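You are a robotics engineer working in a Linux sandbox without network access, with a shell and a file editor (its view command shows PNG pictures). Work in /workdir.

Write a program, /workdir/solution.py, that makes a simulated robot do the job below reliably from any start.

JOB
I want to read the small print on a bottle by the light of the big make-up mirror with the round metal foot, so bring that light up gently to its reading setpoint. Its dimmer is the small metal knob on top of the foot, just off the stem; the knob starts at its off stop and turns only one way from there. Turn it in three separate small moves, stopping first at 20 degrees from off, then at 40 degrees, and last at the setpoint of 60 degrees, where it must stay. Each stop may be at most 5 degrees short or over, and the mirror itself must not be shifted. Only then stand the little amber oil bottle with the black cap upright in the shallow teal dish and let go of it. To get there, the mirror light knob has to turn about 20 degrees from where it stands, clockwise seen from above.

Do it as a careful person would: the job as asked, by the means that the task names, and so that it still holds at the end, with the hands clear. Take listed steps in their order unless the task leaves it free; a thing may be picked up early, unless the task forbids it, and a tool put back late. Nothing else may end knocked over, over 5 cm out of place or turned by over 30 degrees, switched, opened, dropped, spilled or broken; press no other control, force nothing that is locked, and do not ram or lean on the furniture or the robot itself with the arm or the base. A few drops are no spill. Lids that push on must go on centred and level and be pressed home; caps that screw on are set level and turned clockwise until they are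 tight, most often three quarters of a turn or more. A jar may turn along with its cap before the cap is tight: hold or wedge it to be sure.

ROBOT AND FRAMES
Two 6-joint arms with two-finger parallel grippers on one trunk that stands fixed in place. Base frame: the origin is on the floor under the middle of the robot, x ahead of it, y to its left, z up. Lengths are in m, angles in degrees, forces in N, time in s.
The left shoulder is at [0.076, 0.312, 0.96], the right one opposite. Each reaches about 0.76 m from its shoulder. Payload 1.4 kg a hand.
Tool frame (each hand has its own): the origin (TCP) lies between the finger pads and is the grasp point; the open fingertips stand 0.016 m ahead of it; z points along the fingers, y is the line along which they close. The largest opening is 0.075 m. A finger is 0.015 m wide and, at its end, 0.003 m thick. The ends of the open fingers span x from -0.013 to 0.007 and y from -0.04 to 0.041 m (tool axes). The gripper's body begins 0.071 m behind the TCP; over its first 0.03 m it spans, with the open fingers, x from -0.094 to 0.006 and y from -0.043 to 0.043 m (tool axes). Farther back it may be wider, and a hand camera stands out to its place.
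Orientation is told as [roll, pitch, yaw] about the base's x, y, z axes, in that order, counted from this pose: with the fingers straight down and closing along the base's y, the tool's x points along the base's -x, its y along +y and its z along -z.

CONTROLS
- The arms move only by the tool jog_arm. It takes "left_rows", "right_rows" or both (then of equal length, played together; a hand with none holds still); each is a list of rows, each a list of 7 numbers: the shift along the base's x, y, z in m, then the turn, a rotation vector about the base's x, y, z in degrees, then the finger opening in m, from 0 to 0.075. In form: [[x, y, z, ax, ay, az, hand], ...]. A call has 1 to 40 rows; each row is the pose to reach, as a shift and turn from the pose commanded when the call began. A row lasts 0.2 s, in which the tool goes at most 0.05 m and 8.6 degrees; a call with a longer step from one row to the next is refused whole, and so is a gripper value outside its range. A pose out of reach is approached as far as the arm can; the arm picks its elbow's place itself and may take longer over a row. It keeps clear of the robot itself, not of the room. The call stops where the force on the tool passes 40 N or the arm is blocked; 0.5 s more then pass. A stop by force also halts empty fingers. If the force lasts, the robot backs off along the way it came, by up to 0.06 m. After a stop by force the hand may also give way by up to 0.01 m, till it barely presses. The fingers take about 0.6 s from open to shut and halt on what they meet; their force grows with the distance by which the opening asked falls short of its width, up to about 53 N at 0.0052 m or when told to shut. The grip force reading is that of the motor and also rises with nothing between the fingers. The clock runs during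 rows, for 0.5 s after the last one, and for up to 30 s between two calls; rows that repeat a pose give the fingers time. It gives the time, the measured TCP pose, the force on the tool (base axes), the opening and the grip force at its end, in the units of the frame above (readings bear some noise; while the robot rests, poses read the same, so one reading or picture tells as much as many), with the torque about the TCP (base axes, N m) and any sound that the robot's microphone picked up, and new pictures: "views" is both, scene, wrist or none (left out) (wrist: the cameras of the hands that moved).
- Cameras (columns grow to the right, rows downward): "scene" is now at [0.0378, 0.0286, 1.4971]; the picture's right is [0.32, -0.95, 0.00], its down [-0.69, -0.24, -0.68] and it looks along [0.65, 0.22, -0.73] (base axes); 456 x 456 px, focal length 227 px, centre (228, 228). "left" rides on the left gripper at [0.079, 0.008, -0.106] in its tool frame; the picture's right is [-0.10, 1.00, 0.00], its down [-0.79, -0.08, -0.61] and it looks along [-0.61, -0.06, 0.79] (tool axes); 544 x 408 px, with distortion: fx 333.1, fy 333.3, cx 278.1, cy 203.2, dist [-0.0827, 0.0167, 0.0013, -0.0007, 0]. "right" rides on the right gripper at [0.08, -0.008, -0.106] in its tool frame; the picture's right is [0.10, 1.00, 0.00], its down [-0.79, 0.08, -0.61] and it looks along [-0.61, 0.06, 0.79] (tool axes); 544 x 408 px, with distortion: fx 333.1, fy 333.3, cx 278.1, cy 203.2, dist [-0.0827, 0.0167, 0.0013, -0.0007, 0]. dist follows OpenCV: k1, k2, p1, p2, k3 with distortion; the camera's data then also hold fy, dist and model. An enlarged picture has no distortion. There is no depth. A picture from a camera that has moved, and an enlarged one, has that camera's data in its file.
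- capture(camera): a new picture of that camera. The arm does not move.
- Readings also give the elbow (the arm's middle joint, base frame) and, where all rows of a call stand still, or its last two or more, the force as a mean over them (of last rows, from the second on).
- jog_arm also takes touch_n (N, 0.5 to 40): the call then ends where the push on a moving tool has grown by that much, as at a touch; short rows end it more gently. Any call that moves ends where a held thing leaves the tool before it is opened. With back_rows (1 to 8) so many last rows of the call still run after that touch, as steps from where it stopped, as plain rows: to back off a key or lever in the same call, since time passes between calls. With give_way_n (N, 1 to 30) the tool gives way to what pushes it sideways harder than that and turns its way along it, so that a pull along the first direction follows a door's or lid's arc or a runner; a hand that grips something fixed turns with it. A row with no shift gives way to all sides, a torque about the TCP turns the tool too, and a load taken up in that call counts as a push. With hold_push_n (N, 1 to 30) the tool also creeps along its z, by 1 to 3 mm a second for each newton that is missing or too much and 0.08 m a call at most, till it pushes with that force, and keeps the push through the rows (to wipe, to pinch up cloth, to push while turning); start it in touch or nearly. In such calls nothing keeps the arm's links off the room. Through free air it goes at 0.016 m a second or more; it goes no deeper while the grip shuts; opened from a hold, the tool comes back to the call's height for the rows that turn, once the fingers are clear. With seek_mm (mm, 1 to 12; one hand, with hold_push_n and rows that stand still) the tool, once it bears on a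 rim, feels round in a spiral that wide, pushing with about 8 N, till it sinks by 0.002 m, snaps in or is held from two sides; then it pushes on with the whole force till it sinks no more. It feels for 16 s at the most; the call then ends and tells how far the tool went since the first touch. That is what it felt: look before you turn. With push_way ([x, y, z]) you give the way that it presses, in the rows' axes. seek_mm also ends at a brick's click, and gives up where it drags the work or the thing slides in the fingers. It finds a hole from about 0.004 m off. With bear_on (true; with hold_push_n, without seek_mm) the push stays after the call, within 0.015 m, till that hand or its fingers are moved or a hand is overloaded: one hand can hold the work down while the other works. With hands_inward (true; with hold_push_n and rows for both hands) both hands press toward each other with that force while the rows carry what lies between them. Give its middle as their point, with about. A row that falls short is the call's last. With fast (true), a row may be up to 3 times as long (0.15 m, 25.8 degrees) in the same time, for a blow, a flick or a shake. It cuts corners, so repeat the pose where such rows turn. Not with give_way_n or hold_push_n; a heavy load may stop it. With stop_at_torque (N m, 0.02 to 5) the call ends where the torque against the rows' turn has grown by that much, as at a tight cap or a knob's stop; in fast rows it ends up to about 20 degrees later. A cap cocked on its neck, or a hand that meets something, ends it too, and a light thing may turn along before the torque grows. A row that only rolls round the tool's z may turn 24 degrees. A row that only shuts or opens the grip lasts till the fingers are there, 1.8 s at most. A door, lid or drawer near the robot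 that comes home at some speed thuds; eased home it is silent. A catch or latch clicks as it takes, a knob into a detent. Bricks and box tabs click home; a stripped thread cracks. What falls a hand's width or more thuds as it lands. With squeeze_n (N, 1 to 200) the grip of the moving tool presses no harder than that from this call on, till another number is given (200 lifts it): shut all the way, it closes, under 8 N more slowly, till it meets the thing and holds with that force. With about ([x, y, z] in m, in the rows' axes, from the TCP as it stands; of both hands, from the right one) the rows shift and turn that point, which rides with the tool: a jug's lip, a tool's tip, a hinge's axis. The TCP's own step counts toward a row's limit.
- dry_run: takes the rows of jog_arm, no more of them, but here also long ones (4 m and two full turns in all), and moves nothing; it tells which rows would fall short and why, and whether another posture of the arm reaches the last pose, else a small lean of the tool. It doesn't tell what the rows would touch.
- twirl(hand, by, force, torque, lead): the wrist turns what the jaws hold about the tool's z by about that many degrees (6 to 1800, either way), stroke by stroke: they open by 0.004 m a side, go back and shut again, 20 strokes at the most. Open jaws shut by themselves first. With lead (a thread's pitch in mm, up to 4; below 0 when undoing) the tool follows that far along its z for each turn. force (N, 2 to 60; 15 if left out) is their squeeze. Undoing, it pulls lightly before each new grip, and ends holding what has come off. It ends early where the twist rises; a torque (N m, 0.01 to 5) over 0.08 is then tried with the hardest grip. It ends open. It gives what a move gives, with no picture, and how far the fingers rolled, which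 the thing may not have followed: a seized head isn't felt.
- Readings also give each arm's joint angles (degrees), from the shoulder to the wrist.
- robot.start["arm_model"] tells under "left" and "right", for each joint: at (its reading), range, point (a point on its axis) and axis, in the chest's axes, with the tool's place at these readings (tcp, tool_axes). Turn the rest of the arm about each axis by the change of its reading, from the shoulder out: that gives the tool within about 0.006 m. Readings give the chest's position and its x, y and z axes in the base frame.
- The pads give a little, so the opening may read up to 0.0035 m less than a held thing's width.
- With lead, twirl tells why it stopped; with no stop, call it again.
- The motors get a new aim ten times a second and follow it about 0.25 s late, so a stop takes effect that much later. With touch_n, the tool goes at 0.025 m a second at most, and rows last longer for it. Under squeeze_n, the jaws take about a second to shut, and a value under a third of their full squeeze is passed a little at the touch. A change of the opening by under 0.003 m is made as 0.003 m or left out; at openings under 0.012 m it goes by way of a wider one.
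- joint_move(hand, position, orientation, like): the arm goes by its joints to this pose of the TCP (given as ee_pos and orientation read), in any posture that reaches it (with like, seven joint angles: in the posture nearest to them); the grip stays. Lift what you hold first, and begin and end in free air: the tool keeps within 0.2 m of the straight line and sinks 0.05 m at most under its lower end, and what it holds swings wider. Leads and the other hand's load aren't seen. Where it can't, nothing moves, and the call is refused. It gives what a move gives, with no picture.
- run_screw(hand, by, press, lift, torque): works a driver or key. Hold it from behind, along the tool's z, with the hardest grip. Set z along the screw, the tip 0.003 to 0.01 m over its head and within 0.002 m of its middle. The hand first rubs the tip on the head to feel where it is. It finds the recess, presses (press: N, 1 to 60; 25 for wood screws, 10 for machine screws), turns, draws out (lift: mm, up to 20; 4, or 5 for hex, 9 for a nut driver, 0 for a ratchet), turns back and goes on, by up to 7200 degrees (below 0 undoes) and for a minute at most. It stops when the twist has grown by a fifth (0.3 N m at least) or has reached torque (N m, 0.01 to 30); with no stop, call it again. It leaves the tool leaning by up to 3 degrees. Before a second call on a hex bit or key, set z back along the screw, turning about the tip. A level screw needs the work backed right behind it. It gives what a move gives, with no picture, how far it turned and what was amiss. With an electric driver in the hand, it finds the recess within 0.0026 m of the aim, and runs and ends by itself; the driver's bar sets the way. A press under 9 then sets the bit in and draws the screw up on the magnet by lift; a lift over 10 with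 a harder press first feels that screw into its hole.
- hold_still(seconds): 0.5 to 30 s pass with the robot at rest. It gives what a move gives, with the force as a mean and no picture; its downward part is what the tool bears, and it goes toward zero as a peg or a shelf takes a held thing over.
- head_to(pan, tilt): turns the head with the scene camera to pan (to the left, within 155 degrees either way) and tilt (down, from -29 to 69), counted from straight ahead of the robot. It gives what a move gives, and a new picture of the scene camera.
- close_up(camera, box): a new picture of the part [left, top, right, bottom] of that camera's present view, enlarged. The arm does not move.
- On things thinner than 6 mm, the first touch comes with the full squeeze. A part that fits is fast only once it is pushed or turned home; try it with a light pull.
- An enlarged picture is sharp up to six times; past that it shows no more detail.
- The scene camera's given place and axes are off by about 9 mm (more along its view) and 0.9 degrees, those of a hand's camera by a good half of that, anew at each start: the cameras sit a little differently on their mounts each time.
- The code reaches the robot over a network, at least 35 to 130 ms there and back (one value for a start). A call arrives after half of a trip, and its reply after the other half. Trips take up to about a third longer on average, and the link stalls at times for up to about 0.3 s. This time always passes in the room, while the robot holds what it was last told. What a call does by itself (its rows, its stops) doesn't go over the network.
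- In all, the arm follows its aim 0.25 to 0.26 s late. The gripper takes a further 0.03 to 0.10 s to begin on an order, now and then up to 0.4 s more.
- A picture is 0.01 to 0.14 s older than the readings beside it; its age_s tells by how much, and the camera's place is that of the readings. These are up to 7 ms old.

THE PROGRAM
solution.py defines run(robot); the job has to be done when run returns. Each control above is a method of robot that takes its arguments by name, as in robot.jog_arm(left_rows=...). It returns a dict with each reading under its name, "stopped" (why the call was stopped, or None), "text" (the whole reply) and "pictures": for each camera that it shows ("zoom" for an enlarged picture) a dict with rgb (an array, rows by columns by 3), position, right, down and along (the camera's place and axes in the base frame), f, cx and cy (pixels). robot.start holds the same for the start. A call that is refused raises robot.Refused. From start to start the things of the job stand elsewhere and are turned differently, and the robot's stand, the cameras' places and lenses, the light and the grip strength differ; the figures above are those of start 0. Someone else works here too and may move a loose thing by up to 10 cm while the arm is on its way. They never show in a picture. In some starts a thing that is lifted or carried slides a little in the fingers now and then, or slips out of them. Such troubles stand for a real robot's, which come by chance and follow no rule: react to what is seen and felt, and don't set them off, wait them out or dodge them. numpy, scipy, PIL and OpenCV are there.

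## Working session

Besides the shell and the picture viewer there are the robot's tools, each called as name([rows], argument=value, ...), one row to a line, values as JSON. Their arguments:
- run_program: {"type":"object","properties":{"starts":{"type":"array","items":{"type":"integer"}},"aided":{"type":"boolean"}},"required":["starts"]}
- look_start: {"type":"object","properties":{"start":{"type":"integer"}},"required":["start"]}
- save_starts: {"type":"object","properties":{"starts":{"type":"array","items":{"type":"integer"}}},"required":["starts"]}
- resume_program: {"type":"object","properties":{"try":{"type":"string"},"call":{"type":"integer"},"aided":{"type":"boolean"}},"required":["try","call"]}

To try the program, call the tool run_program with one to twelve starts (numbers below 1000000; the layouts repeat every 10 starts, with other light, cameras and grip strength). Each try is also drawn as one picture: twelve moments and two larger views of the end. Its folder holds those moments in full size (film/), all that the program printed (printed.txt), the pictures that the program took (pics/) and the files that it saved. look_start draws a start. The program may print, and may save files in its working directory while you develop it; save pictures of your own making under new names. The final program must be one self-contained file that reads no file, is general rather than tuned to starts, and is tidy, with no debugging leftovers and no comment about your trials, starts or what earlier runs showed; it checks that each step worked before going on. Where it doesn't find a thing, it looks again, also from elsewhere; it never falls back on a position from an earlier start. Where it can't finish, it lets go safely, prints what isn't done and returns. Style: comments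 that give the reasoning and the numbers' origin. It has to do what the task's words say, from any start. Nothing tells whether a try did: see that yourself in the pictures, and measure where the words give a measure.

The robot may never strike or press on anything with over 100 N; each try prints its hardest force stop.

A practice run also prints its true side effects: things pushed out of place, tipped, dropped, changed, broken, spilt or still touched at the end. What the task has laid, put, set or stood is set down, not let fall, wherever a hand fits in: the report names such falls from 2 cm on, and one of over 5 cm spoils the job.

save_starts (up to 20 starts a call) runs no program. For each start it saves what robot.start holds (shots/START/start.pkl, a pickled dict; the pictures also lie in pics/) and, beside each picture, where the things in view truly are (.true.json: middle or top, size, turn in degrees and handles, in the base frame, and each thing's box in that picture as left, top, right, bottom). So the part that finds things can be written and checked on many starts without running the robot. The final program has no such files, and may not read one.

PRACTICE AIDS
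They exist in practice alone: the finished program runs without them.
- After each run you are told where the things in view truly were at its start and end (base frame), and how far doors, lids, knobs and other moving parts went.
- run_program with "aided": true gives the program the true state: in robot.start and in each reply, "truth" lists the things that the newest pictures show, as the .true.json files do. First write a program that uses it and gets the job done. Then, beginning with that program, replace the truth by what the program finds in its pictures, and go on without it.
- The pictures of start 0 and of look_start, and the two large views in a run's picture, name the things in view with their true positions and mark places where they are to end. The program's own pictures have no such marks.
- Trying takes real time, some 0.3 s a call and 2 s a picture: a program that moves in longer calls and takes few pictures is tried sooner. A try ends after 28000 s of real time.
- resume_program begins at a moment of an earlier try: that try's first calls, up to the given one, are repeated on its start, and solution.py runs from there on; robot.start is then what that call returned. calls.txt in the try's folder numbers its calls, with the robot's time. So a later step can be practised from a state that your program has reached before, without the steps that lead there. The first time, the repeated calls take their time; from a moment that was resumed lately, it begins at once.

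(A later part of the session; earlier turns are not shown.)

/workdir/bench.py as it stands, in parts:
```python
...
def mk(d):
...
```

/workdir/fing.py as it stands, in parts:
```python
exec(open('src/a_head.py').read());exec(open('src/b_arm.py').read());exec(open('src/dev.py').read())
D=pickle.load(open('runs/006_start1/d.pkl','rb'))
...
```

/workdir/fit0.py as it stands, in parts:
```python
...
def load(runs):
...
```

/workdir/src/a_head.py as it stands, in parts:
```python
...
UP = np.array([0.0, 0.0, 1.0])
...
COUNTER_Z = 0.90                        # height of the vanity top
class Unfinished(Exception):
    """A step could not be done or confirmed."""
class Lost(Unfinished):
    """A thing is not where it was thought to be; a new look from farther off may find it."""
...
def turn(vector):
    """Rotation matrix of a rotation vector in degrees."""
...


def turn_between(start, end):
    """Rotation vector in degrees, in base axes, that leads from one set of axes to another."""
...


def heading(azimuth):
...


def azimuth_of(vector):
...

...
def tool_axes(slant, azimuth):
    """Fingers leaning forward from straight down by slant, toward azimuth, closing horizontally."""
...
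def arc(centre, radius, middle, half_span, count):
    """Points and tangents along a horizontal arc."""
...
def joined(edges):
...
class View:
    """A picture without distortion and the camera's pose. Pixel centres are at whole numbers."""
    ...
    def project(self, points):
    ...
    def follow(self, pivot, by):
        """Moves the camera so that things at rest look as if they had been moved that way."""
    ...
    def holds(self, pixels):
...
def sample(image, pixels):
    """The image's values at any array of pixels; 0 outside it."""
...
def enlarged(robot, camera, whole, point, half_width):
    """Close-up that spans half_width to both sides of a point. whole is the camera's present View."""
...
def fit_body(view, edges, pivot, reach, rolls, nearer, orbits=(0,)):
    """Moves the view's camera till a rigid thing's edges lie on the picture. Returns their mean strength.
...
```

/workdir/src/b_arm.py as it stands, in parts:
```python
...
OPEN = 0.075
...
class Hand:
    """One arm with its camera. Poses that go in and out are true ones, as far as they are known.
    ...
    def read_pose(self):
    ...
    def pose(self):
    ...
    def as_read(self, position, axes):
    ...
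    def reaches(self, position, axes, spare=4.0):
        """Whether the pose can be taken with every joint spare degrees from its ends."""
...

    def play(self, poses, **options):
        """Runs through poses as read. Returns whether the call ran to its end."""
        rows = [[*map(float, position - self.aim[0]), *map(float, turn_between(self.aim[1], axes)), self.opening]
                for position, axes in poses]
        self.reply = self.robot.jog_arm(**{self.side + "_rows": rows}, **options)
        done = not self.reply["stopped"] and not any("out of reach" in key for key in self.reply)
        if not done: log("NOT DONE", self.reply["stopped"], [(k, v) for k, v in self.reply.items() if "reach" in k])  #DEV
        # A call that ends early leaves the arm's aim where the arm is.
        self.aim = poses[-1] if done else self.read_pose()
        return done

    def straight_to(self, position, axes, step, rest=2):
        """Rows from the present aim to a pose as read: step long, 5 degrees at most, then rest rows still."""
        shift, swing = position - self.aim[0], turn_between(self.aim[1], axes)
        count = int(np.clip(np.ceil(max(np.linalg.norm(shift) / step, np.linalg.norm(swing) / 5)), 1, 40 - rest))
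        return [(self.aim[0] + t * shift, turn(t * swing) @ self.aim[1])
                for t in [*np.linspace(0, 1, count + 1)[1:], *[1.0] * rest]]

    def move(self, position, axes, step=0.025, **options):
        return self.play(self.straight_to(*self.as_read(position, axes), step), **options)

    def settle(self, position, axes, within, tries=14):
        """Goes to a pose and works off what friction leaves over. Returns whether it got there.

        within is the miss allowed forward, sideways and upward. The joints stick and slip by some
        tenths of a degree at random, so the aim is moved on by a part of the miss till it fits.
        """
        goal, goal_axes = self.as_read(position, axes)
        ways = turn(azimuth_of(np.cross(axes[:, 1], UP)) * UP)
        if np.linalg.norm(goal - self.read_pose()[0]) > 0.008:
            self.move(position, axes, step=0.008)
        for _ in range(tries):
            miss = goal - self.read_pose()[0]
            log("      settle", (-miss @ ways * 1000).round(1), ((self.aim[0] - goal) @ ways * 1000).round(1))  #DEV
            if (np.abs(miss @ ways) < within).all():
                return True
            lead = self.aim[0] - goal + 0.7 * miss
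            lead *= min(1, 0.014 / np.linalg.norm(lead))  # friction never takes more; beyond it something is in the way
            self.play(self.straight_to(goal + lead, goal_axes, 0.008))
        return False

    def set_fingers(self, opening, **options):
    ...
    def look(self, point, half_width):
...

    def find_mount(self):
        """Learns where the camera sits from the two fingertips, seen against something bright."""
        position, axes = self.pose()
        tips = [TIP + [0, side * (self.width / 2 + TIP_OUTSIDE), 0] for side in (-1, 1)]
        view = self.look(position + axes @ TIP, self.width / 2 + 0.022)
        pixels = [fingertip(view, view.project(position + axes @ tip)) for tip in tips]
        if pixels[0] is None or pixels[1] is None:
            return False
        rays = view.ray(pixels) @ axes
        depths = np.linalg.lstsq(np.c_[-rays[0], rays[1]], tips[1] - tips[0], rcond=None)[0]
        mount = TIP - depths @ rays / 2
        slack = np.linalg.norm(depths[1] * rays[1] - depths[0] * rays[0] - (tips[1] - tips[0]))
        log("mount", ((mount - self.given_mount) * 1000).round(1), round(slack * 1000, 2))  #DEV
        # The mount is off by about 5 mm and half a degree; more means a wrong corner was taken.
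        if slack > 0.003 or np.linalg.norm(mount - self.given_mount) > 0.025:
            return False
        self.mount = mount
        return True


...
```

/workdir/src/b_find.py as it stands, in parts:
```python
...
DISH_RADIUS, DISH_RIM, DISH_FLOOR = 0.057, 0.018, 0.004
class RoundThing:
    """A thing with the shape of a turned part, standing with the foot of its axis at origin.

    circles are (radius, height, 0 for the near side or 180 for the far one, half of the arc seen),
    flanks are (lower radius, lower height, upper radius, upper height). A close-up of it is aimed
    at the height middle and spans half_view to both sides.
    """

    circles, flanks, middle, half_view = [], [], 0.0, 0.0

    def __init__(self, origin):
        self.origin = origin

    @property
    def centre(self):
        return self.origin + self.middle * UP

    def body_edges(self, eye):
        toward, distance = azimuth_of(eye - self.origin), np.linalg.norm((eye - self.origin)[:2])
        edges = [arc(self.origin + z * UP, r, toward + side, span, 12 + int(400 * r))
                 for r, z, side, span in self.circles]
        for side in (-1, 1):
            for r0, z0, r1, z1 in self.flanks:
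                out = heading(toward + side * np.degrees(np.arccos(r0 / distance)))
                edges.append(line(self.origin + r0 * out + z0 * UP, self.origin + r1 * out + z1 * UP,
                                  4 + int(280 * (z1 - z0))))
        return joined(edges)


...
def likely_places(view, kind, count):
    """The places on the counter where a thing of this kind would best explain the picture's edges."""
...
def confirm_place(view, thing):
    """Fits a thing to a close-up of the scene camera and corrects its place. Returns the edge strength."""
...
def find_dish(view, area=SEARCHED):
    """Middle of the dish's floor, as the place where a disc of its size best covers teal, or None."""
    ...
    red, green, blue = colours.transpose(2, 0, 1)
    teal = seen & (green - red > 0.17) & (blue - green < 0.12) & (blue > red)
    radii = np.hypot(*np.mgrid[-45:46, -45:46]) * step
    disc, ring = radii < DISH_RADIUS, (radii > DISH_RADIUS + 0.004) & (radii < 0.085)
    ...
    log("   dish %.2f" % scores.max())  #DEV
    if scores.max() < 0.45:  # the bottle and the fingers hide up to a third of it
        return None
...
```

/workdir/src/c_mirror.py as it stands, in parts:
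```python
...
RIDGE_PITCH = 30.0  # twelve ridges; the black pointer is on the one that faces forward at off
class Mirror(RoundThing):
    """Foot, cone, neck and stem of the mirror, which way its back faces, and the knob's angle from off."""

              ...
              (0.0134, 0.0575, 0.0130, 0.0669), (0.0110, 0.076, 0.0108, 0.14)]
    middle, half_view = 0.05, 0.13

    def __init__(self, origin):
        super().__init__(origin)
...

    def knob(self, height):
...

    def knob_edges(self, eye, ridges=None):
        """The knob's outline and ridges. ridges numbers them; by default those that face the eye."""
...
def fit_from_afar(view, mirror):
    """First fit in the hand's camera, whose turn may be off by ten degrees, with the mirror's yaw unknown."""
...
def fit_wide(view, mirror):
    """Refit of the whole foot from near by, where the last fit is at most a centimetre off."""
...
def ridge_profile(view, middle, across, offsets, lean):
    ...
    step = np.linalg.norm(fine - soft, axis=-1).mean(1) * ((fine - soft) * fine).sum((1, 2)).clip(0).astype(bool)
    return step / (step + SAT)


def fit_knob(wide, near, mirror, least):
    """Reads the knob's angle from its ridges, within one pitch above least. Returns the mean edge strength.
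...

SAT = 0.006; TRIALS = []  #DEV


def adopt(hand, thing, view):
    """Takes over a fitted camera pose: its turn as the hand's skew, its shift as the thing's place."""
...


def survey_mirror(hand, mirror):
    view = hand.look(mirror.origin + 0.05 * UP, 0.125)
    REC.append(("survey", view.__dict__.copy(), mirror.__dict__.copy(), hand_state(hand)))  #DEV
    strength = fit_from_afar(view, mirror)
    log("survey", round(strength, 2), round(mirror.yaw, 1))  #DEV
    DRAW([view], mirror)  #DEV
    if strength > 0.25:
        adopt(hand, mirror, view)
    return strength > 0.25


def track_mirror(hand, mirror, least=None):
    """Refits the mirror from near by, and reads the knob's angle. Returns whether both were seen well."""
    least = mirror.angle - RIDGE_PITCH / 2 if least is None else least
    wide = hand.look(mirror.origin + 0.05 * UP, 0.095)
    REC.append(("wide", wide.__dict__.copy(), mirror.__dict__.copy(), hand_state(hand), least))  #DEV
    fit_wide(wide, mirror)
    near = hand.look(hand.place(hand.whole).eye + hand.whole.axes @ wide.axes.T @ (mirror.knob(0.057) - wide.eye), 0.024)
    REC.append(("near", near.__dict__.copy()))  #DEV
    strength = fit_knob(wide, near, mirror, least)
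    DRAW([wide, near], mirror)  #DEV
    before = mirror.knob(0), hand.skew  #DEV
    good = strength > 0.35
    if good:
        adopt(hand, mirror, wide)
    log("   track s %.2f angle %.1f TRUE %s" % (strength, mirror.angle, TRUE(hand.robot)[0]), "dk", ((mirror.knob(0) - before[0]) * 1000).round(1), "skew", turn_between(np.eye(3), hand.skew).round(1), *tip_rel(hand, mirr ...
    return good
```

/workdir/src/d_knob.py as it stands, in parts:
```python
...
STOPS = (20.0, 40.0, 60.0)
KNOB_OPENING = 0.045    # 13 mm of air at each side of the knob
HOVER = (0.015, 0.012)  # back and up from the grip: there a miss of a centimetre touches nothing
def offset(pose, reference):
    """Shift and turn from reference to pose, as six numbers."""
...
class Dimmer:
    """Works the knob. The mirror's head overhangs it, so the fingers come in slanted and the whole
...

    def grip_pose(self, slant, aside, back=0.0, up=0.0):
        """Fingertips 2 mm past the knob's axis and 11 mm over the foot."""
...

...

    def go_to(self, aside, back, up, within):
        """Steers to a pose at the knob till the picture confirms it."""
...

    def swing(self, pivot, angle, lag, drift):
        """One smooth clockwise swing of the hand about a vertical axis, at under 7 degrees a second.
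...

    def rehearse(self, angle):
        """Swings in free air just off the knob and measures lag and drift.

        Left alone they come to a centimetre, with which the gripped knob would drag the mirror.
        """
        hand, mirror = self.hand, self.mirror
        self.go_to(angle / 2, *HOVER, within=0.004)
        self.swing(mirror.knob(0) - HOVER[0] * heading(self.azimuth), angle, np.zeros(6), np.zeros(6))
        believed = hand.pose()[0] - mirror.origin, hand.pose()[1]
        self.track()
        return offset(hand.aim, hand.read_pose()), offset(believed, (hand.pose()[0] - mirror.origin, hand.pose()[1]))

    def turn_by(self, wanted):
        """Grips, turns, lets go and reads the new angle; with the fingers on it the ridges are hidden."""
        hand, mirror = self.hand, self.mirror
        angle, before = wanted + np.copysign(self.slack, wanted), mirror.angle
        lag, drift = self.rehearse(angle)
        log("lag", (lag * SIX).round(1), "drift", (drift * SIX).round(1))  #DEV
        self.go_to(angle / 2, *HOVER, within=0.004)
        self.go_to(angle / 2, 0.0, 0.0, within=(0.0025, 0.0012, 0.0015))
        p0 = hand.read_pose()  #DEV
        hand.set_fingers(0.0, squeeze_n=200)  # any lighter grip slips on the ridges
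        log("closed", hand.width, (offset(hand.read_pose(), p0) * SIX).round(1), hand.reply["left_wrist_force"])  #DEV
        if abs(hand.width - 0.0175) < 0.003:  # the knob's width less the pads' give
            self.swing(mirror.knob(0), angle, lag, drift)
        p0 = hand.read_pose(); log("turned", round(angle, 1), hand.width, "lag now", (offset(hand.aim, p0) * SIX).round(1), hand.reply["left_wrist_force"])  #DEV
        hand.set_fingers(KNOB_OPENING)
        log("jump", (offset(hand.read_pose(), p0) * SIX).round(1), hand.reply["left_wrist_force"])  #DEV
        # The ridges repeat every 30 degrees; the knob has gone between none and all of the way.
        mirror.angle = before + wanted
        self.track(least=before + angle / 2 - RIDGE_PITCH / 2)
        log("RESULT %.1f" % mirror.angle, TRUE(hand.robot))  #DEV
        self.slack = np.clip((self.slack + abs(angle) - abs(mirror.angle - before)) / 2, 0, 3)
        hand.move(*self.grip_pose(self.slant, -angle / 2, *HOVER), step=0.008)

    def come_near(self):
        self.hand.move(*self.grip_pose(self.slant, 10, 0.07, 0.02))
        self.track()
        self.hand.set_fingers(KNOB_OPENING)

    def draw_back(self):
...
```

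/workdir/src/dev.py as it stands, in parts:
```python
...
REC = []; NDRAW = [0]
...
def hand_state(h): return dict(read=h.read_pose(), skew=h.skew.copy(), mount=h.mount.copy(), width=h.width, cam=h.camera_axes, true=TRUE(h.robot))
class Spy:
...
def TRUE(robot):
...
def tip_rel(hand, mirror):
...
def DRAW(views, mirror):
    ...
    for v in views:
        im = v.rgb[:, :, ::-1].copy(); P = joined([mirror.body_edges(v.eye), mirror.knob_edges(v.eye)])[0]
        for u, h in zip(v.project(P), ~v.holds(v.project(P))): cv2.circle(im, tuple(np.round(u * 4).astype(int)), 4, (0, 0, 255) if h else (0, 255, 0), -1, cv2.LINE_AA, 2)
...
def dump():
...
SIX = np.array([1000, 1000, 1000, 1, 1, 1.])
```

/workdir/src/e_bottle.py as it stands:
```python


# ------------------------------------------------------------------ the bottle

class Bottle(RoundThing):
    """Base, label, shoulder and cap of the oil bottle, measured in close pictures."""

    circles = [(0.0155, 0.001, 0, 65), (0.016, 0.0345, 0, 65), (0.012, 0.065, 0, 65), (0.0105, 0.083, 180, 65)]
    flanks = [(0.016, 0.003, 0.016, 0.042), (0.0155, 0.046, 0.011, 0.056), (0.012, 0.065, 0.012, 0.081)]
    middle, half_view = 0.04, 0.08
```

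View /workdir/w/a.png

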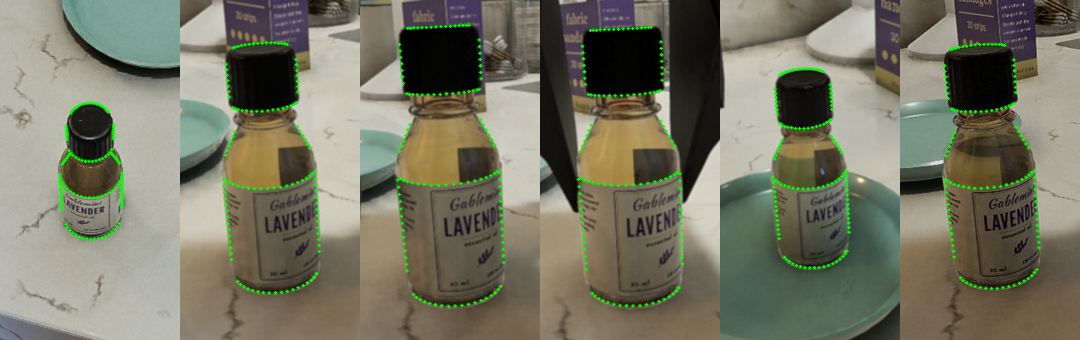

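```bash
cd /workdir; python3 - <<'E'
p='src/e_bottle.py'; s=open(p).read()
a=s.index('    circles = ['); b=s.index('    middle, half_view')
s=s[:a]+'''    circles = [(0.0155, 0.001, 0, 65), (0.016, 0.0399, 0, 65), (0.0116, 0.0648, 0, 65), (0.0101, 0.0827, 180, 65)]
    flanks = [(0.016, 0.003, 0.016, 0.042), (0.0149, 0.046, 0.0103, 0.056), (0.0116, 0.066, 0.0116, 0.080)]
'''+s[b:]
open(p,'w').write(s)
E
cat > w/sc.py <<'E'
import sys,glob,pickle,time,json; sys.path.insert(0,'/workdir')
exec(''.join(open(f'/workdir/src/{n}.py').read() for n in ('a_head','b_arm','b_find','c_mirror','e_bottle')))
import bench; bench.View=View
np.set_printoptions(precision=3,suppress=True,linewidth=200)
def log(*a): print(*a,end=' ')
for f in sorted(glob.glob('/workdir/runs/010*/rec.pkl')):
    d={r[0]:r for r in pickle.load(open(f,'rb'))}
    for t in 'ac':
        r=d[t+'over']; v=bench.mk(r[1]); t0=time.time()
        B=np.array(r[2]['oil dropper bottle']['centre']); D=np.array(r[2]['ring dish']['centre'])
        pb=likely_places(v,Bottle,4); pm=likely_places(v,Mirror,4); b=Bottle(pb[0]); m=Mirror(pm[0])
        print(pb[0]-B,pm[0],find_dish(v)-D,'%.2f %.2f'%(confirm_place(bench.mk(d[t+'bottle'][1]),b),confirm_place(bench.mk(d['afoot'][1]),m)),b.origin-B,m.origin,'t%.1f'%(time.time()-t0))
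    for t in ('h6','h7','h8','h9'):
        r=d[t]; D=np.array(r[2]['ring dish']['centre']); x=find_dish(bench.mk(r[1])); print(t,x is not None and x-D,end='')
    print()
for s in range(20):
    st=pickle.load(open(f'/workdir/shots/{s}/start.pkl','rb')); v=View(st['pictures']['scene'])
    T=json.load(open(f'/workdir/shots/{s}/pics/000_scene.true.json')); T=T if isinstance(T,list) else T['things']; D=[t['centre'] for t in T if t['name']=='ring dish'][0]
    x=find_dish(v); print(x is not None and (x-D)[:2],end='')
E
python3 w/sc.py; echo; grep -A2 -e '^lag' -e 'track' runs/010_start8/log.txt | grep -e settle -e '^lag' | head -24 | tr -s ' ' | paste - - - 
```

```text
   likely [0.79 0.39 0.37 0.36]    likely [0.52 0.32 0.32 0.23]    dish 0.97 [ 0.007 -0.001 -0.04 ] [0.739 0.371 0.9  ] [ 0.005 -0.    -0.005] 0.75 0.55 [ 0.006 -0.001 -0.04 ] [0.738 0.37  0.9  ] t1.4
   likely [0.73 0.35 0.32 0.31]    likely [0.49 0.36 0.26 0.24]    dish 0.77 [ 0.007 -0.001 -0.044] [0.739 0.371 0.9  ] [ 0.005 -0.    -0.005] 0.78 0.55 [ 0.009  0.    -0.044] [0.738 0.37  0.9  ] t1.3
   dish 0.85 h6 [-0.001  0.019 -0.005]   dish 0.78 h7 [ 0.001  0.009 -0.005]   dish 0.65 h8 [ 0.001  0.007 -0.005]   dish 0.69 h9 [ 0.001  0.012 -0.005]
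   likely [0.8  0.44 0.35 0.33]    likely [0.51 0.34 0.32 0.26]    dish 0.99 [ 0.004  0.001 -0.04 ] [0.808 0.251 0.9  ] [ 0.011 -0.001 -0.005] 0.77 0.58 [ 0.005  0.001 -0.04 ] [0.809 0.251 0.9  ] t1.3
   likely [0.64 0.44 0.36 0.34]    likely [0.46 0.33 0.29 0.26]    dish 0.75 [ 0.014  0.    -0.044] [0.805 0.251 0.9  ] [ 0.009 -0.001 -0.005] 0.75 0.59 [ 0.016 -0.002 -0.044] [0.809 0.251 0.9  ] t1.3
   dish 0.47 h6 [ 0.026  0.015 -0.005]   dish 0.80 h7 [ 0.011 -0.001 -0.005]   dish 0.45 h8 [ 0.014 -0.003 -0.005]   dish 0.67 h9 [ 0.013 -0.002 -0.005]
   dish 0.43 False   dish 0.32 False   dish 0.38 False   dish 0.24 False   dish 0.17 False   dish 0.41 False   dish 0.84 [-0.013  0.007]   dish 0.30 False   dish 0.37 False   dish 0.77 [0.003 0.002]   dish 0.11 False   dish 0.90 [0.    0.008]   dish 0.32 False   dish 0.34 False   dish 0.39 False   dish 0.34 False   dish 0.87 [ 0.01  -0.017]   dish 0.44 False   dish 0.24 False   dish 0.55 [-0.003  0.001]
 settle [-9.5 -1.3 4.9] [0. 0. 0.]	 settle [-3.4 -1.1 0.8] [ 6.6 0.9 -3.4]	lag [ 7.8 3.2 12.2 -0.7 -3.4 -1.1] drift [ 6.1 0.7 -1.3 1.3 -0.8 -0.9]
 settle [-9.3 2.5 2.4] [0. 0. 0.]	 settle [-2.1 -0.3 2.9] [ 6.5 -1.8 -1.7]	 settle [-10.2 -1.6 3. ] [0. 0. 0.]
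 settle [-2. -0.6 3.5] [ 7.1 1.1 -2.1]	 settle [ 1.7 -4.2 -2.2] [11.6 -2.1 -7.1]	 settle [ 2.1 -0.6 0.9] [10.5 0.8 -5.5]
 settle [-8.7 1.1 5.7] [0. 0. 0.]	lag [ 7.7 3.3 12.5 -0.8 -3.3 -0.8] drift [ 6.3 3.6 -0.3 1.4 0. -0.4]	 settle [-8.7 1.3 7. ] [0. 0. 0.]
 settle [-2.9 -0.3 -3.4] [ 6.1 -0.9 -4.9]	 settle [-9. -0.1 6.1] [0. 0. 0.]	 settle [-3.5 -1.2 -0.9] [ 6.3 0.1 -4.3]
 settle [-0.2 -2.9 -0.2] [ 9. -0.3 -5.8]	 settle [-0.4 -1.7 -0.9] [ 9.2 1.7 -5.7]	 settle [-8.7 2.1 3.7] [0. 0. 0.]
 settle [ -7.7 2.3 -12.2] [0. 0. 0.]	 settle [-2.7 0.3 20. ] [ 5.4 -1.6 8.5]	lag [ 8.4 3.4 5.6 -0.7 -2.7 -0.9] drift [ 8.8 4. -2. 2.2 -0.2 -0.8]
 settle [-9.2 2. 5.6] [0. 0. 0.]	 settle [-2.9 -0.3 1.2] [ 6.4 -1.4 -3.9]	 settle [ -8.8 3. -12. ] [0. 0. 0.]
```

```bash
cd /workdir; grep -n -B2 -A7 ' 20\. \]' runs/010_start8/log.txt | cut -c1-130; grep settle runs/010_start23/log.txt | wc -l; cat > w/col.py <<'E'
import sys,glob,pickle,time,json; sys.path.insert(0,'/workdir')
exec(''.join(open(f'/workdir/src/{n}.py').read() for n in ('a_head','b_arm','b_find')))
np.set_printoptions(precision=2,suppress=True,linewidth=200)
for s in range(0,20):
    st=pickle.load(open(f'/workdir/shots/{s}/start.pkl','rb')); v=View(st['pictures']['scene'])
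    T=json.load(open(f'/workdir/shots/{s}/pics/000_scene.true.json')); T=T if isinstance(T,list) else T['things']; D=np.array([t['centre'] for t in T if t['name']=='ring dish'][0])
    f=lambda r: np.median(sample(v.rgb.astype(np.float32),v.project(arc(D,r,0,180,40)[0])),0)
    a,b=f(.025),f(.09); d=np.log(a+8)-np.log(b+8); print(s,a.astype(int),b.astype(int),'g-r %.2f b-g %.2f'%(d[1]-d[0],d[2]-d[1]),end=' | ' if s%2==0 else '\n')
E
python3 w/col.py
```

```text
53-   track s 0.54 angle 39.9 TRUE 39.6 dk [-9.3 -7.8 -1.3] skew [ 0.7  3.6 -6. ] tip [-5.8  1.7 65.6] az 23.1 F [-10.4, 2.4, -2.7
54-      settle [ -7.7   2.3 -12.2] [0. 0. 0.]
55:      settle [-2.7  0.3 20. ] [ 5.4 -1.6  8.5]
56-      settle [-2.2 -0.2  1.7] [ 7.3 -1.9 -5.4]
57-   track s 0.59 angle 40.3 TRUE 39.6 dk [-0.7 -0.8 -0.3] skew [ 0.7  3.5 -6. ] tip [-15.1   0.5  64.6] az 24.4 F [0.8, -0.2, 2.
58-   track s 0.32 angle 34.5 TRUE 39.6 dk [0. 0. 0.] skew [ 0.7  3.5 -6. ] tip [-23.3 -12.9  58.5] az -6.2 F [-4.3, -0.2, -1.7] 0
59-   track s 0.58 angle 39.5 TRUE 39.6 dk [ 9.4  5.9 -0.8] skew [ 1.2  3.1 -8.3] tip [-30.8 -19.2  60.5] az -5.5 F [-4.3, -0.2, -
60-lag [ 8.4  3.4  5.6 -0.7 -2.7 -0.9] drift [ 8.8  4.  -2.   2.2 -0.2 -0.8]
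61-      settle [-9.2  2.   5.6] [0. 0. 0.]
62-      settle [-2.9 -0.3  1.2] [ 6.4 -1.4 -3.9]
30
0 [178 201 187] [228 217 202] g-r 0.17 b-g -0.00 | 1 [173 199 184] [222 217 202] g-r 0.16 b-g -0.01
2 [159 181 162] [203 196 180] g-r 0.15 b-g -0.02 | 3 [199 222 234] [254 241 254] g-r 0.15 b-g 0.00
4 [168 195 188] [212 210 203] g-r 0.15 b-g -0.00 | 5 [177 205 196] [224 219 210] g-r 0.16 b-g -0.00
6 [157 185 175] [211 204 194] g-r 0.19 b-g -0.00 | 7 [161 186 179] [205 201 194] g-r 0.16 b-g -0.00
8 [169 195 183] [215 210 197] g-r 0.16 b-g -0.00 | 9 [178 206 190] [233 223 206] g-r 0.18 b-g -0.00
10 [189 212 205] [237 228 220] g-r 0.15 b-g -0.00 | 11 [156 183 169] [210 199 184] g-r 0.20 b-g -0.00
12 [168 198 186] [216 213 203] g-r 0.17 b-g -0.01 | 13 [163 189 177] [208 203 191] g-r 0.16 b-g -0.00
14 [177 204 188] [229 222 206] g-r 0.16 b-g -0.00 | 15 [184 207 190] [234 224 205] g-r 0.16 b-g -0.00
16 [161 190 176] [213 207 194] g-r 0.18 b-g -0.01 | 17 [176 196 179] [228 215 199] g-r 0.16 b-g -0.01
18 [183 220 216] [230 236 232] g-r 0.15 b-g -0.00 | 19 [169 200 189] [217 215 205] g-r 0.17 b-g -0.01
```

```bash
cd /workdir; python3 - <<'E'
p='src/b_find.py'; s=open(p).read()
s=s.replace('''    teal = seen & (green - red > 0.17) & (blue - green < 0.12) & (blue > red)
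''','''    # Against the counter the glaze has 15 to 40 % less red than green, and as much blue as green.
    teal = seen & (green - red > 0.09) & (np.abs(blue - green) < 0.6 * (green - red))
''').replace("if scores.max() < 0.45:  # the bottle and the fingers hide up to a third of it","if scores.max() < 0.4:  # the bottle and the fingers may hide half of it")
s+='''

def scene_views(robot):
    """The scene camera's whole view and a close-up of the counter: all of it, then its left and right parts."""
    for pan, tilt, x, y, half_width in ((18, 44, 0.56, 0.22, 0.45), (36, 40, 0.62, 0.45, 0.33), (-2, 48, 0.52, 0.0, 0.33)):
        whole = View(robot.head_to(pan=pan, tilt=tilt)["pictures"]["scene"])
        yield whole, enlarged(robot, "scene", whole, np.array([x, y, COUNTER_Z]), half_width)


def look_for(robot, kind):
    """A thing of this kind, found by the scene camera and confirmed in a close-up, or None."""
    for whole, overview in scene_views(robot):
        for place in likely_places(overview, kind, 3):
            thing = kind(place)
            strength = confirm_place(enlarged(robot, "scene", whole, thing.centre, thing.half_view), thing)
            log("   confirm", kind.__name__, thing.origin.round(3), "%.2f" % strength)  #DEV
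            if strength > kind.least_strength:
                return thing
    return None


def look_for_dish(robot):
    for _, overview in scene_views(robot):
        dish = find_dish(overview)
        if dish is not None:
            return dish
    return None


def park(hand, place=0):
    """Takes the hand over the folded cloth at the left, where it hides nothing from the scene camera."""
    position, axes = hand.pose()
    if position[2] < 0.99:  # first above the bottle's height; the wrist only gets there with the fingers slanted
        hand.move(np.r_[position[:2], 1.01], tool_axes(30, azimuth_of(np.cross(axes[:, 1], UP))))
    hand.move(np.array([(0.40, 0.40, 1.06), (0.32, 0.45, 1.04)][place]), tool_axes(30, 10))


def search(hand, name, look):
    """What look() finds. If it finds nothing, the arm may be in the way, so it is tried again from elsewhere."""
    for place in (0, 1):
        park(hand, place)
        found = look()
        if found is not None:
            return found
    raise Unfinished(name + " is nowhere to be seen")
'''
s=s.replace('''    at the height middle and spans half_view to both sides.
    """

    circles, flanks, middle, half_view = [], [], 0.0, 0.0
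''','''    at the height middle and spans half_view to both sides. least_strength lies between the edge
    strength of a true fit and that of the best false one.
    """

    circles, flanks, middle, half_view, least_strength = [], [], 0.0, 0.0, 0.0
''')
open(p,'w').write(s)

p='src/c_mirror.py'; s=open(p).read()
s=s.replace("middle, half_view = 0.05, 0.13","middle, half_view, least_strength = 0.05, 0.13, 0.43")
s=s.replace("step / (step + SAT)","step / (step + 0.006)").replace("SAT = 0.006; ","")
a=s.index('def adopt'); 
s=s[:a]+'''def survey_mirror(hand, mirror):
    """First look with the hand's camera. Returns whether the foot and its knob were seen well."""
    view = hand.look(mirror.centre, mirror.half_view)
    REC.append(("survey", view.__dict__.copy(), mirror.__dict__.copy(), hand_state(hand)))  #DEV
    strength = fit_from_afar(view, mirror)
    log("survey", round(strength, 2), round(mirror.yaw, 1))  #DEV
    DRAW([view], mirror)  #DEV
    if strength > mirror.least_strength:
        hand.adopt(view, mirror)
    return strength > mirror.least_strength


def track_mirror(hand, mirror, least):
    """Refits the mirror from near by. Returns the knob's angle, above least, or None if it was not seen well."""
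    trial = copy.copy(mirror)
    wide = hand.look(mirror.centre, 0.095)
    REC.append(("wide", wide.__dict__.copy(), mirror.__dict__.copy(), hand_state(hand), least))  #DEV
    fit_wide(wide, trial)
    camera = hand.place(hand.whole)
    near = hand.look(camera.eye + camera.axes @ wide.axes.T @ (mirror.knob(0.057) - wide.eye), 0.024)
    REC.append(("near", near.__dict__.copy()))  #DEV
    strength = fit_knob(wide, near, trial, least)
    DRAW([wide, near], trial)  #DEV
    before = mirror.knob(0)  #DEV
    if strength > mirror.least_strength:
        hand.adopt(wide, mirror)
    log("   track s %.2f angle %.1f TRUE %s" % (strength, trial.angle, TRUE(hand.robot)[0]), "dk", ((mirror.knob(0) - before) * 1000).round(1), "skew", turn_between(np.eye(3), hand.skew).round(1), *tip_rel(hand, mirror))  #DEV
    return trial.angle if strength > mirror.least_strength else None
'''
open(p,'w').write(s)

p='src/b_arm.py'; s=open(p).read()
a=s.index('    def play'); b=s.index('    def straight_to')
s=s[:a]+'''    def play(self, poses, **options):
        """Runs through poses as read. Raises Lost if the arm meets something or loses what it holds."""
        rows = [[*map(float, position - self.aim[0]), *map(float, turn_between(self.aim[1], axes)), self.opening]
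                for position, axes in poses]
        self.reply = self.robot.jog_arm(**{self.side + "_rows": rows}, **options)
        done = not self.reply["stopped"] and not any("out of reach" in key for key in self.reply)
        if not done: log("NOT DONE", self.reply["stopped"], [(k, v) for k, v in self.reply.items() if "reach" in k])  #DEV
        # A call that ends early leaves the arm's aim where the arm is.
        self.aim = poses[-1] if done else self.read_pose()
        if self.reply["stopped"]:
            raise Lost(f"the arm was stopped ({self.reply['stopped']})")

'''+s[b:]
s=s.replace('''    def move(self, position, axes, step=0.025, **options):
        return self.play(self.straight_to(*self.as_read(position, axes), step), **options)
''','''    def move(self, position, axes, step=0.025):
        self.play(self.straight_to(*self.as_read(position, axes), step))

    def nudge(self, shift, step):
        self.play(self.straight_to(self.aim[0] + shift, self.aim[1], step))
''')
s=s.replace('''            self.move(position, axes, step=0.008)
''','''            sag = (self.aim[0] - self.read_pose()[0]) * [1, 1, 0]  # the wrist's droop stays; the rest is friction
            self.play(self.straight_to(goal + sag, goal_axes, 0.008))
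''')
s=s.replace('''    def find_mount(self):''','''    def adopt(self, view, thing):
        """Takes over a fitted camera pose: its turn as the hand's skew, its shift as the thing's place."""
        position, axes = self.pose()
        thing.origin = thing.origin + position + axes @ self.mount - view.eye
        self.skew = self.read_pose()[1].T @ view.axes @ self.camera_axes.T

    def find_mount(self):''')
open(p,'w').write(s)

p='src/d_knob.py'; s=open(p).read()
s=s.replace("KNOB_OPENING = 0.045    # 13 mm of air at each side of the knob","KNOB_OPENING = 0.054    # 17 mm of air at each side of the knob")
a=s.index('    def __init__'); b=s.index('    def grip_pose')
s=s[:a]+'''    def __init__(self, hand):
        self.hand = hand
        self.mirror = self.azimuth = self.slant = None
        self.expected, self.readings = 0.0, []  # the knob's angle as commanded, and as seen since its last move
        self.least = -RIDGE_PITCH / 2           # the ridges are read within one pitch above this
        self.slack = 0.3                        # degrees that the knob stays behind the fingers; learnt as it goes
        self.stops_made = 0

    @property
    def angle(self):
        return float(np.median(self.readings)) if self.readings else self.expected

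'''+s[b:]
a=s.index('    def track'); b=s.index('    def go_to')
s=s[:a]+'''    def approach(self):
        """Finds the mirror and brings the hand before its knob, looking anew at each stage."""
        hand = self.hand
        hand.set_fingers(OPEN)
        self.mirror = mirror = search(hand, "the mirror's foot", lambda: look_for(hand.robot, Mirror))
        mirror.angle = self.angle
        toward = azimuth_of(mirror.origin - hand.shoulder)
        for back, aside, slant in ((0.26, 0, 15), (0.24, -20, 10), (0.30, 10, 20)):  # over the white cloth or counter
            hand.move(mirror.origin - back * heading(toward + aside / 2) + 0.115 * UP, tool_axes(slant, toward + aside))
            if hand.find_mount():
                break
        else:
            raise Lost("the fingertips cannot be made out")
        hand.move(mirror.origin - 0.22 * heading(toward) + 0.115 * UP, tool_axes(30, toward))
        if not survey_mirror(hand, mirror):
            raise Lost("the hand's camera does not find the mirror's foot")
        self.azimuth = azimuth_of(mirror.knob(0) - hand.shoulder)
        self.slant = self.choose_slant()
        log("slant", self.slant, "az %.1f" % self.azimuth, mirror.knob(0.055))  #DEV
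        hand.move(*self.grip_pose(self.slant, 10, 0.07, 0.02))
        self.track()
        hand.set_fingers(KNOB_OPENING)

    def track(self):
        """Looks at the knob; if that shows too little, again from a little farther off."""
        for _ in range(3):
            self.mirror.angle = self.angle
            reading = track_mirror(self.hand, self.mirror, self.least)
            if reading is not None:
                self.readings.append(reading)
                return
            self.hand.nudge(-0.008 * self.hand.pose()[1][:, 2], step=0.004)
        raise Lost("the mirror's foot is not where it was")

'''+s[b:]
a=s.index('    def rehearse')
s=s[:a]+'''    def rehearse(self, angle):
        """Swings in free air just off the knob. Returns the lag and drift that were seen.

        Left alone they come to a centimetre, with which the gripped knob would drag the mirror.
        """
        hand, mirror = self.hand, self.mirror
        lead = offset(hand.aim, hand.read_pose())
        self.swing(mirror.knob(0) - HOVER[0] * heading(self.azimuth), angle, lead, np.zeros(6))
        lag = offset(hand.aim, hand.read_pose())
        position, axes = hand.pose()
        origin, skew = mirror.origin, hand.skew
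        self.track()
        return lag, np.r_[mirror.origin - origin, turn_between(axes @ skew.T @ hand.skew, axes)]

    def turn_by(self, wanted):
        """One move of the knob: rehearse, grip, swing, let go, and read the new angle from three places."""
        hand, mirror = self.hand, self.mirror
        angle, before = wanted + np.copysign(self.slack, wanted), self.angle
        self.go_to(angle / 2, *HOVER, within=0.004)
        at_start = hand.skew, mirror.origin  # the readings' errors depend on the posture, and come back with it
        lag, drift = self.rehearse(angle)
        at_end = hand.skew, mirror.origin
        log("lag", (lag * SIX).round(1), "drift", (drift * SIX).round(1))  #DEV

        hand.skew, mirror.origin = at_start
        self.go_to(angle / 2, *HOVER, within=0.004)
        self.go_to(angle / 2, 0.0, 0.0, within=(0.0025, 0.0012, 0.0015))
        p0 = hand.read_pose()  #DEV
        hand.set_fingers(0.0, squeeze_n=200)  # a lighter grip slips on the ridges
        log("closed", hand.width, (offset(hand.read_pose(), p0) * SIX).round(1), hand.reply["left_wrist_force"])  #DEV
        if abs(hand.width - 0.0175) > 0.003:  # the knob's width less the pads' give
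            raise Lost("the fingers are not on the knob")
        # The knob goes between none and all of the way, or a little beyond.
        self.expected, self.readings, self.least = before + wanted, [], before + 0.6 * angle - RIDGE_PITCH / 2
        self.swing(mirror.knob(0), angle, lag, drift)
        p0 = hand.read_pose(); log("turned", round(angle, 1), hand.width, "lag now", (offset(hand.aim, p0) * SIX).round(1), hand.reply["left_wrist_force"])  #DEV
        hand.set_fingers(KNOB_OPENING)
        log("jump", (offset(hand.read_pose(), p0) * SIX).round(1), hand.reply["left_wrist_force"])  #DEV

        hand.skew, mirror.origin = at_end
        self.track()
        self.go_to(-angle / 2, *HOVER, within=0.004)
        hand.skew, mirror.origin = at_start
        self.go_to(angle / 2, *HOVER, within=0.004)
        log("RESULT %.1f" % self.angle, np.round(self.readings, 1), TRUE(hand.robot))  #DEV
        self.slack = np.clip((self.slack + abs(angle) - abs(self.angle - before)) / 2, 0, 2)

    def make_stops(self):
        """Turns to each stop that is still to be made. Within 3.5 degrees it is left alone: the rest is for misreading."""
        for stop in STOPS[self.stops_made:]:
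            for _ in range(3):
                if abs(stop - self.angle) > 3.5:
                    self.turn_by(np.clip(stop - self.angle, -23.5, 23.5))
            if abs(stop - self.angle) > 3.5:
                raise Unfinished(f"the knob stays at {self.angle:.0f} degrees instead of {stop:.0f}")
            self.stops_made += 1
            print(f"The knob has stopped at {self.angle:.1f} degrees.")

    def draw_back(self):
        """Opens the fingers and takes the hand out from under the mirror's head."""
        self.hand.set_fingers(max(self.hand.opening, KNOB_OPENING))
        position, axes = self.hand.pose()
        way = heading(azimuth_of(np.cross(axes[:, 1], UP)))
        if self.mirror is not None and (self.mirror.origin - position) @ way < 0.15:
            self.hand.move(position - 0.13 * way + 0.04 * UP, axes, step=0.015)


def set_dimmer(hand):
    dimmer = Dimmer(hand)
    for tries_left in range(3, -1, -1):
        try:
            dimmer.approach()
            dimmer.make_stops()
            return
        except Lost as why:
            if not tries_left:
                raise
            print(f"Looking for the knob again: {why}.")
        finally:
            dimmer.draw_back()
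'''
open(p,'w').write(s)

p='src/e_bottle.py'; s=open(p).read()
s=s[:s.index('    middle, half_view')]+'''    middle, half_view, least_strength = 0.04, 0.08, 0.58


GRIP_HEIGHT = 0.036  # the pads then lie on the straight wall, and their tips stay above the dish's rim
CARRY_GAP = 0.036    # under the carried bottle: twice the rim's height, and still no real fall
RELEASE_OPENING = 0.056


def see_bottle(hand, bottle, far):
    """The hand camera's View, moved so that the upright bottle lies on it, or None.

    far allows for the scene camera's error of some centimetres.
    """
    view = hand.look(bottle.centre, 0.16 if far else 0.09)
    REC.append(("bottle", view.__dict__.copy(), bottle.__dict__.copy(), hand_state(hand), far))  #DEV
    before = view.axes
    strength = fit_body(view, bottle.body_edges(view.eye), bottle.centre, reach=12 if far else 9, rolls=(-5, -2.5, 0, 2.5, 5),
                        nearer=np.linspace(-1, 1, 5) * (0.035 if far else 0.012))
    DRAW([view], bottle)  #DEV
    # A round thing does not tell from which side it is seen, so the camera keeps its heading.
    view.follow(bottle.origin, np.r_[0, 0, turn_between(before, view.axes)[2], 0, 0, 0])
    log("   bottle s %.2f" % strength, "turn", (turn_between(before, view.axes) @ turn(azimuth_of(view.axes[:, 2]) * UP)).round(1), "shift", ((hand.place(hand.whole).eye - view.eye) * 1000).round(1))  #DEV
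    return view if strength > bottle.least_strength else None


class Carrier:
    """Takes the bottle by its body, with the fingers slanted so that the palm clears the cap."""

    def __init__(self, hand, bottle, dish):
        self.hand, self.bottle, self.dish = hand, bottle, dish
        self.foot = None  # the middle of the held bottle's base, in the tool frame
        self.slant = self.choose_slant()

    def axes_at(self, place, slant):
        return tool_axes(slant, azimuth_of(place - self.hand.shoulder))

    def choose_slant(self):
        """Up to 55 degrees the camera stays above the dish and the cloth."""
        for slant in (35, 40, 30, 45, 25, 50, 55):
            if all(self.hand.reaches(place + (GRIP_HEIGHT + up) * UP, self.axes_at(place, slant), spare=8)
                   for place in (self.bottle.origin, self.dish) for up in (0, CARRY_GAP)):
                return slant
        raise Unfinished("the bottle or the dish is out of reach")

    def grip_pose(self, back=0.0, up=0.0):
        place = self.bottle.origin
        way = heading(azimuth_of(place - self.hand.shoulder))
        return place - back * way + (GRIP_HEIGHT + up) * UP, self.axes_at(place, self.slant)

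    def track(self, far=False):
        view = see_bottle(self.hand, self.bottle, far)
        if view is None:
            raise Lost("the bottle is not where it was")
        self.hand.adopt(view, self.bottle)
        log("      origin", self.bottle.origin, "TRUE", getattr(self.hand.robot, "known", {}).get("oil dropper bottle", {}).get("centre"))  #DEV

    def go_to(self, back, up, within):
        for _ in range(4):
            self.hand.settle(*self.grip_pose(back, up), within)
            self.track()
            if np.linalg.norm(self.hand.pose()[0] - self.grip_pose(back, up)[0]) < 2 * within:
                return
        raise Lost("the fingers do not get to the bottle")

    def pick_up(self):
        hand = self.hand
        position, _ = self.grip_pose(0.06, 0.10)
        hand.move(position, self.axes_at(self.bottle.origin, 25))
        self.track(far=True)
        self.go_to(0.045, 0.035, within=0.005)
        self.go_to(0.0, 0.0, within=0.002)
        hand.set_fingers(0.0, squeeze_n=25)  # ample for 50 g of glass
        position, axes = hand.pose()
        self.foot = (self.bottle.origin - position) @ axes
        self.floor = self.bottle.origin[2]
        self.check_hold()
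        self.carry_to(self.bottle.origin)

    def check_hold(self):
        if abs(self.hand.width - 0.031) > 0.004:  # the bottle's width less the pads' give
            raise Lost("the bottle is not in the fingers")

    def held_origin(self):
        position, axes = self.hand.pose()
        return position + axes @ self.foot

    def carry_to(self, place):
        """Brings the held bottle over a place, then looks how it sits in the fingers."""
        hand = self.hand
        axes = self.axes_at(place, self.slant)
        hand.settle(np.r_[place[:2], self.floor + CARRY_GAP] - axes @ self.foot, axes, within=0.004)
        self.check_hold()
        held = Bottle(self.held_origin())
        view = see_bottle(hand, held, far=False)
        if view is not None:
            foot = hand.mount + (held.origin - view.eye) @ view.axes @ hand.camera_axes.T
            log("      foot", (self.foot * 1000).round(1), (foot * 1000).round(1), hand.width)  #DEV
            self.foot = foot

    def find_dish_again(self):
        hand = self.hand
        near = [(middle - 0.19, middle + 0.19) for middle in self.dish[:2]]
        view = hand.look(self.dish, 0.3)
        REC.append(("dish", view.__dict__.copy(), self.dish, hand_state(hand)))  #DEV
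        dish = find_dish(view, near)
        return look_for_dish(hand.robot) if dish is None else dish

    def put_in_dish(self):
        for _ in range(5):
            self.carry_to(self.dish)
            dish = self.find_dish_again()
            if dish is None:  # the hand itself may hide it
                self.carry_to(self.dish + [0.0, 0.10, 0.0])
                dish = look_for_dish(self.hand.robot)
            if dish is None:
                raise Lost("the dish is not where it was")
            self.dish = dish
            log("      dish", dish, self.held_origin())  #DEV
            if np.linalg.norm((dish - self.held_origin())[:2]) < 0.010:  # its flat floor leaves 30 mm
                return
        raise Lost("the bottle does not get over the dish")

    def let_go(self):
        """Sets down what is held, opens the fingers and draws them back along their length."""
        hand = self.hand
        if hand.opening == 0 and hand.width > 0.02:
            self.lower()
        hand.set_fingers(max(hand.opening, RELEASE_OPENING))
        position, axes = hand.pose()
        if position[2] < 1.0:
            hand.move(position - 0.09 * axes[:, 2], axes, step=0.012)
        hand.set_fingers(OPEN)

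    def lower(self):
        """Lowers the bottle till it stands. Friction holds the free arm up to 8 mm above its aim;
        at 14 mm the bottle is bearing, with about 5 N."""
        hand = self.hand
        hand.nudge(-max(self.held_origin()[2] - self.floor - DISH_FLOOR - 0.012, 0) * UP, step=0.004)
        for _ in range(20):
            log("      down %.1f %.1f" % ((hand.aim[0] - hand.read_pose()[0])[2] * 1000, (self.held_origin()[2] - self.floor) * 1000))  #DEV
            if (hand.read_pose()[0] - hand.aim[0])[2] > 0.014:
                break
            hand.nudge(-0.004 * UP, step=0.002)
        hand.nudge(0.008 * UP, step=0.004)  # or the hand would dip as it lets go


def stand_bottle(hand):
    """Each round begins with a look at both things, which is also the check on the round before."""
    robot = hand.robot
    hand.set_fingers(OPEN)
    for tries_left in range(5, -1, -1):
        dish = search(hand, "the teal dish", lambda: look_for_dish(robot))
        bottle = search(hand, "the upright oil bottle", lambda: look_for(robot, Bottle))
        log("scene", dish, bottle.origin)  #DEV
        if np.linalg.norm((bottle.origin - dish)[:2]) < 0.028:  # wholly on the flat floor
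            print("The bottle stands in the dish.")
            return
        if not tries_left:
            raise Unfinished("the bottle is not in the dish after five tries")
        carrier = Carrier(hand, bottle, dish)
        try:
            carrier.pick_up()
            carrier.put_in_dish()
        except Lost as why:
            print(f"Looking for the bottle again: {why}.")
        finally:
            carrier.let_go()


# ------------------------------------------------------------------ the job

def run(robot):
    robot = Spy(robot)  #DEV
    hand = Hand(robot, "left")
    steps = [(set_dimmer, "bringing the light to its setpoint"), (stand_bottle, "standing the bottle in the dish")]
    for number, (step, _) in enumerate(steps):
        try:
            step(hand)
        except (Unfinished, robot.Refused) as why:
            print(f"Not done: {', '.join(name for _, name in steps[number:])}. Reason: {why}.")
            break
    dump()  #DEV
'''
open(p,'w').write(s)
p='src/dev.py'; s=open(p).read()
s=s.replace("P = joined([mirror.body_edges(v.eye), mirror.knob_edges(v.eye)])[0]","P = joined([mirror.body_edges(v.eye)] + ([mirror.knob_edges(v.eye)] if hasattr(mirror, 'yaw') else []))[0]")
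open(p,'w').write(s)
E
cat > build.sh <<'E'
cd /workdir; F="src/a_head.py src/b_arm.py src/b_find.py src/c_mirror.py src/d_knob.py src/e_bottle.py"
if [ "$1" = final ]; then cat $F | grep -v '#DEV' | python3 -c "import sys,re; print(re.sub(r'\n{4,}','\n\n\n',sys.stdin.read()),end='')" > solution.py; else cat $F src/dev.py > solution.py; fi
python3 -c "import solution"
E
sh build.sh; python3 w/sc.py | tail -1 | grep -o 'dish [0-9.]*' | tr '\n' ' '
```

```text
dish 0.99 dish 1.00 dish 1.00 dish 1.00 dish 0.99 dish 0.99 dish 0.97 dish 1.00 dish 1.00 dish 1.00 dish 0.99 dish 1.00 dish 0.98 dish 0.99 dish 1.00 dish 0.98 dish 1.00 dish 1.00 dish 0.97 dish 1.00 
```

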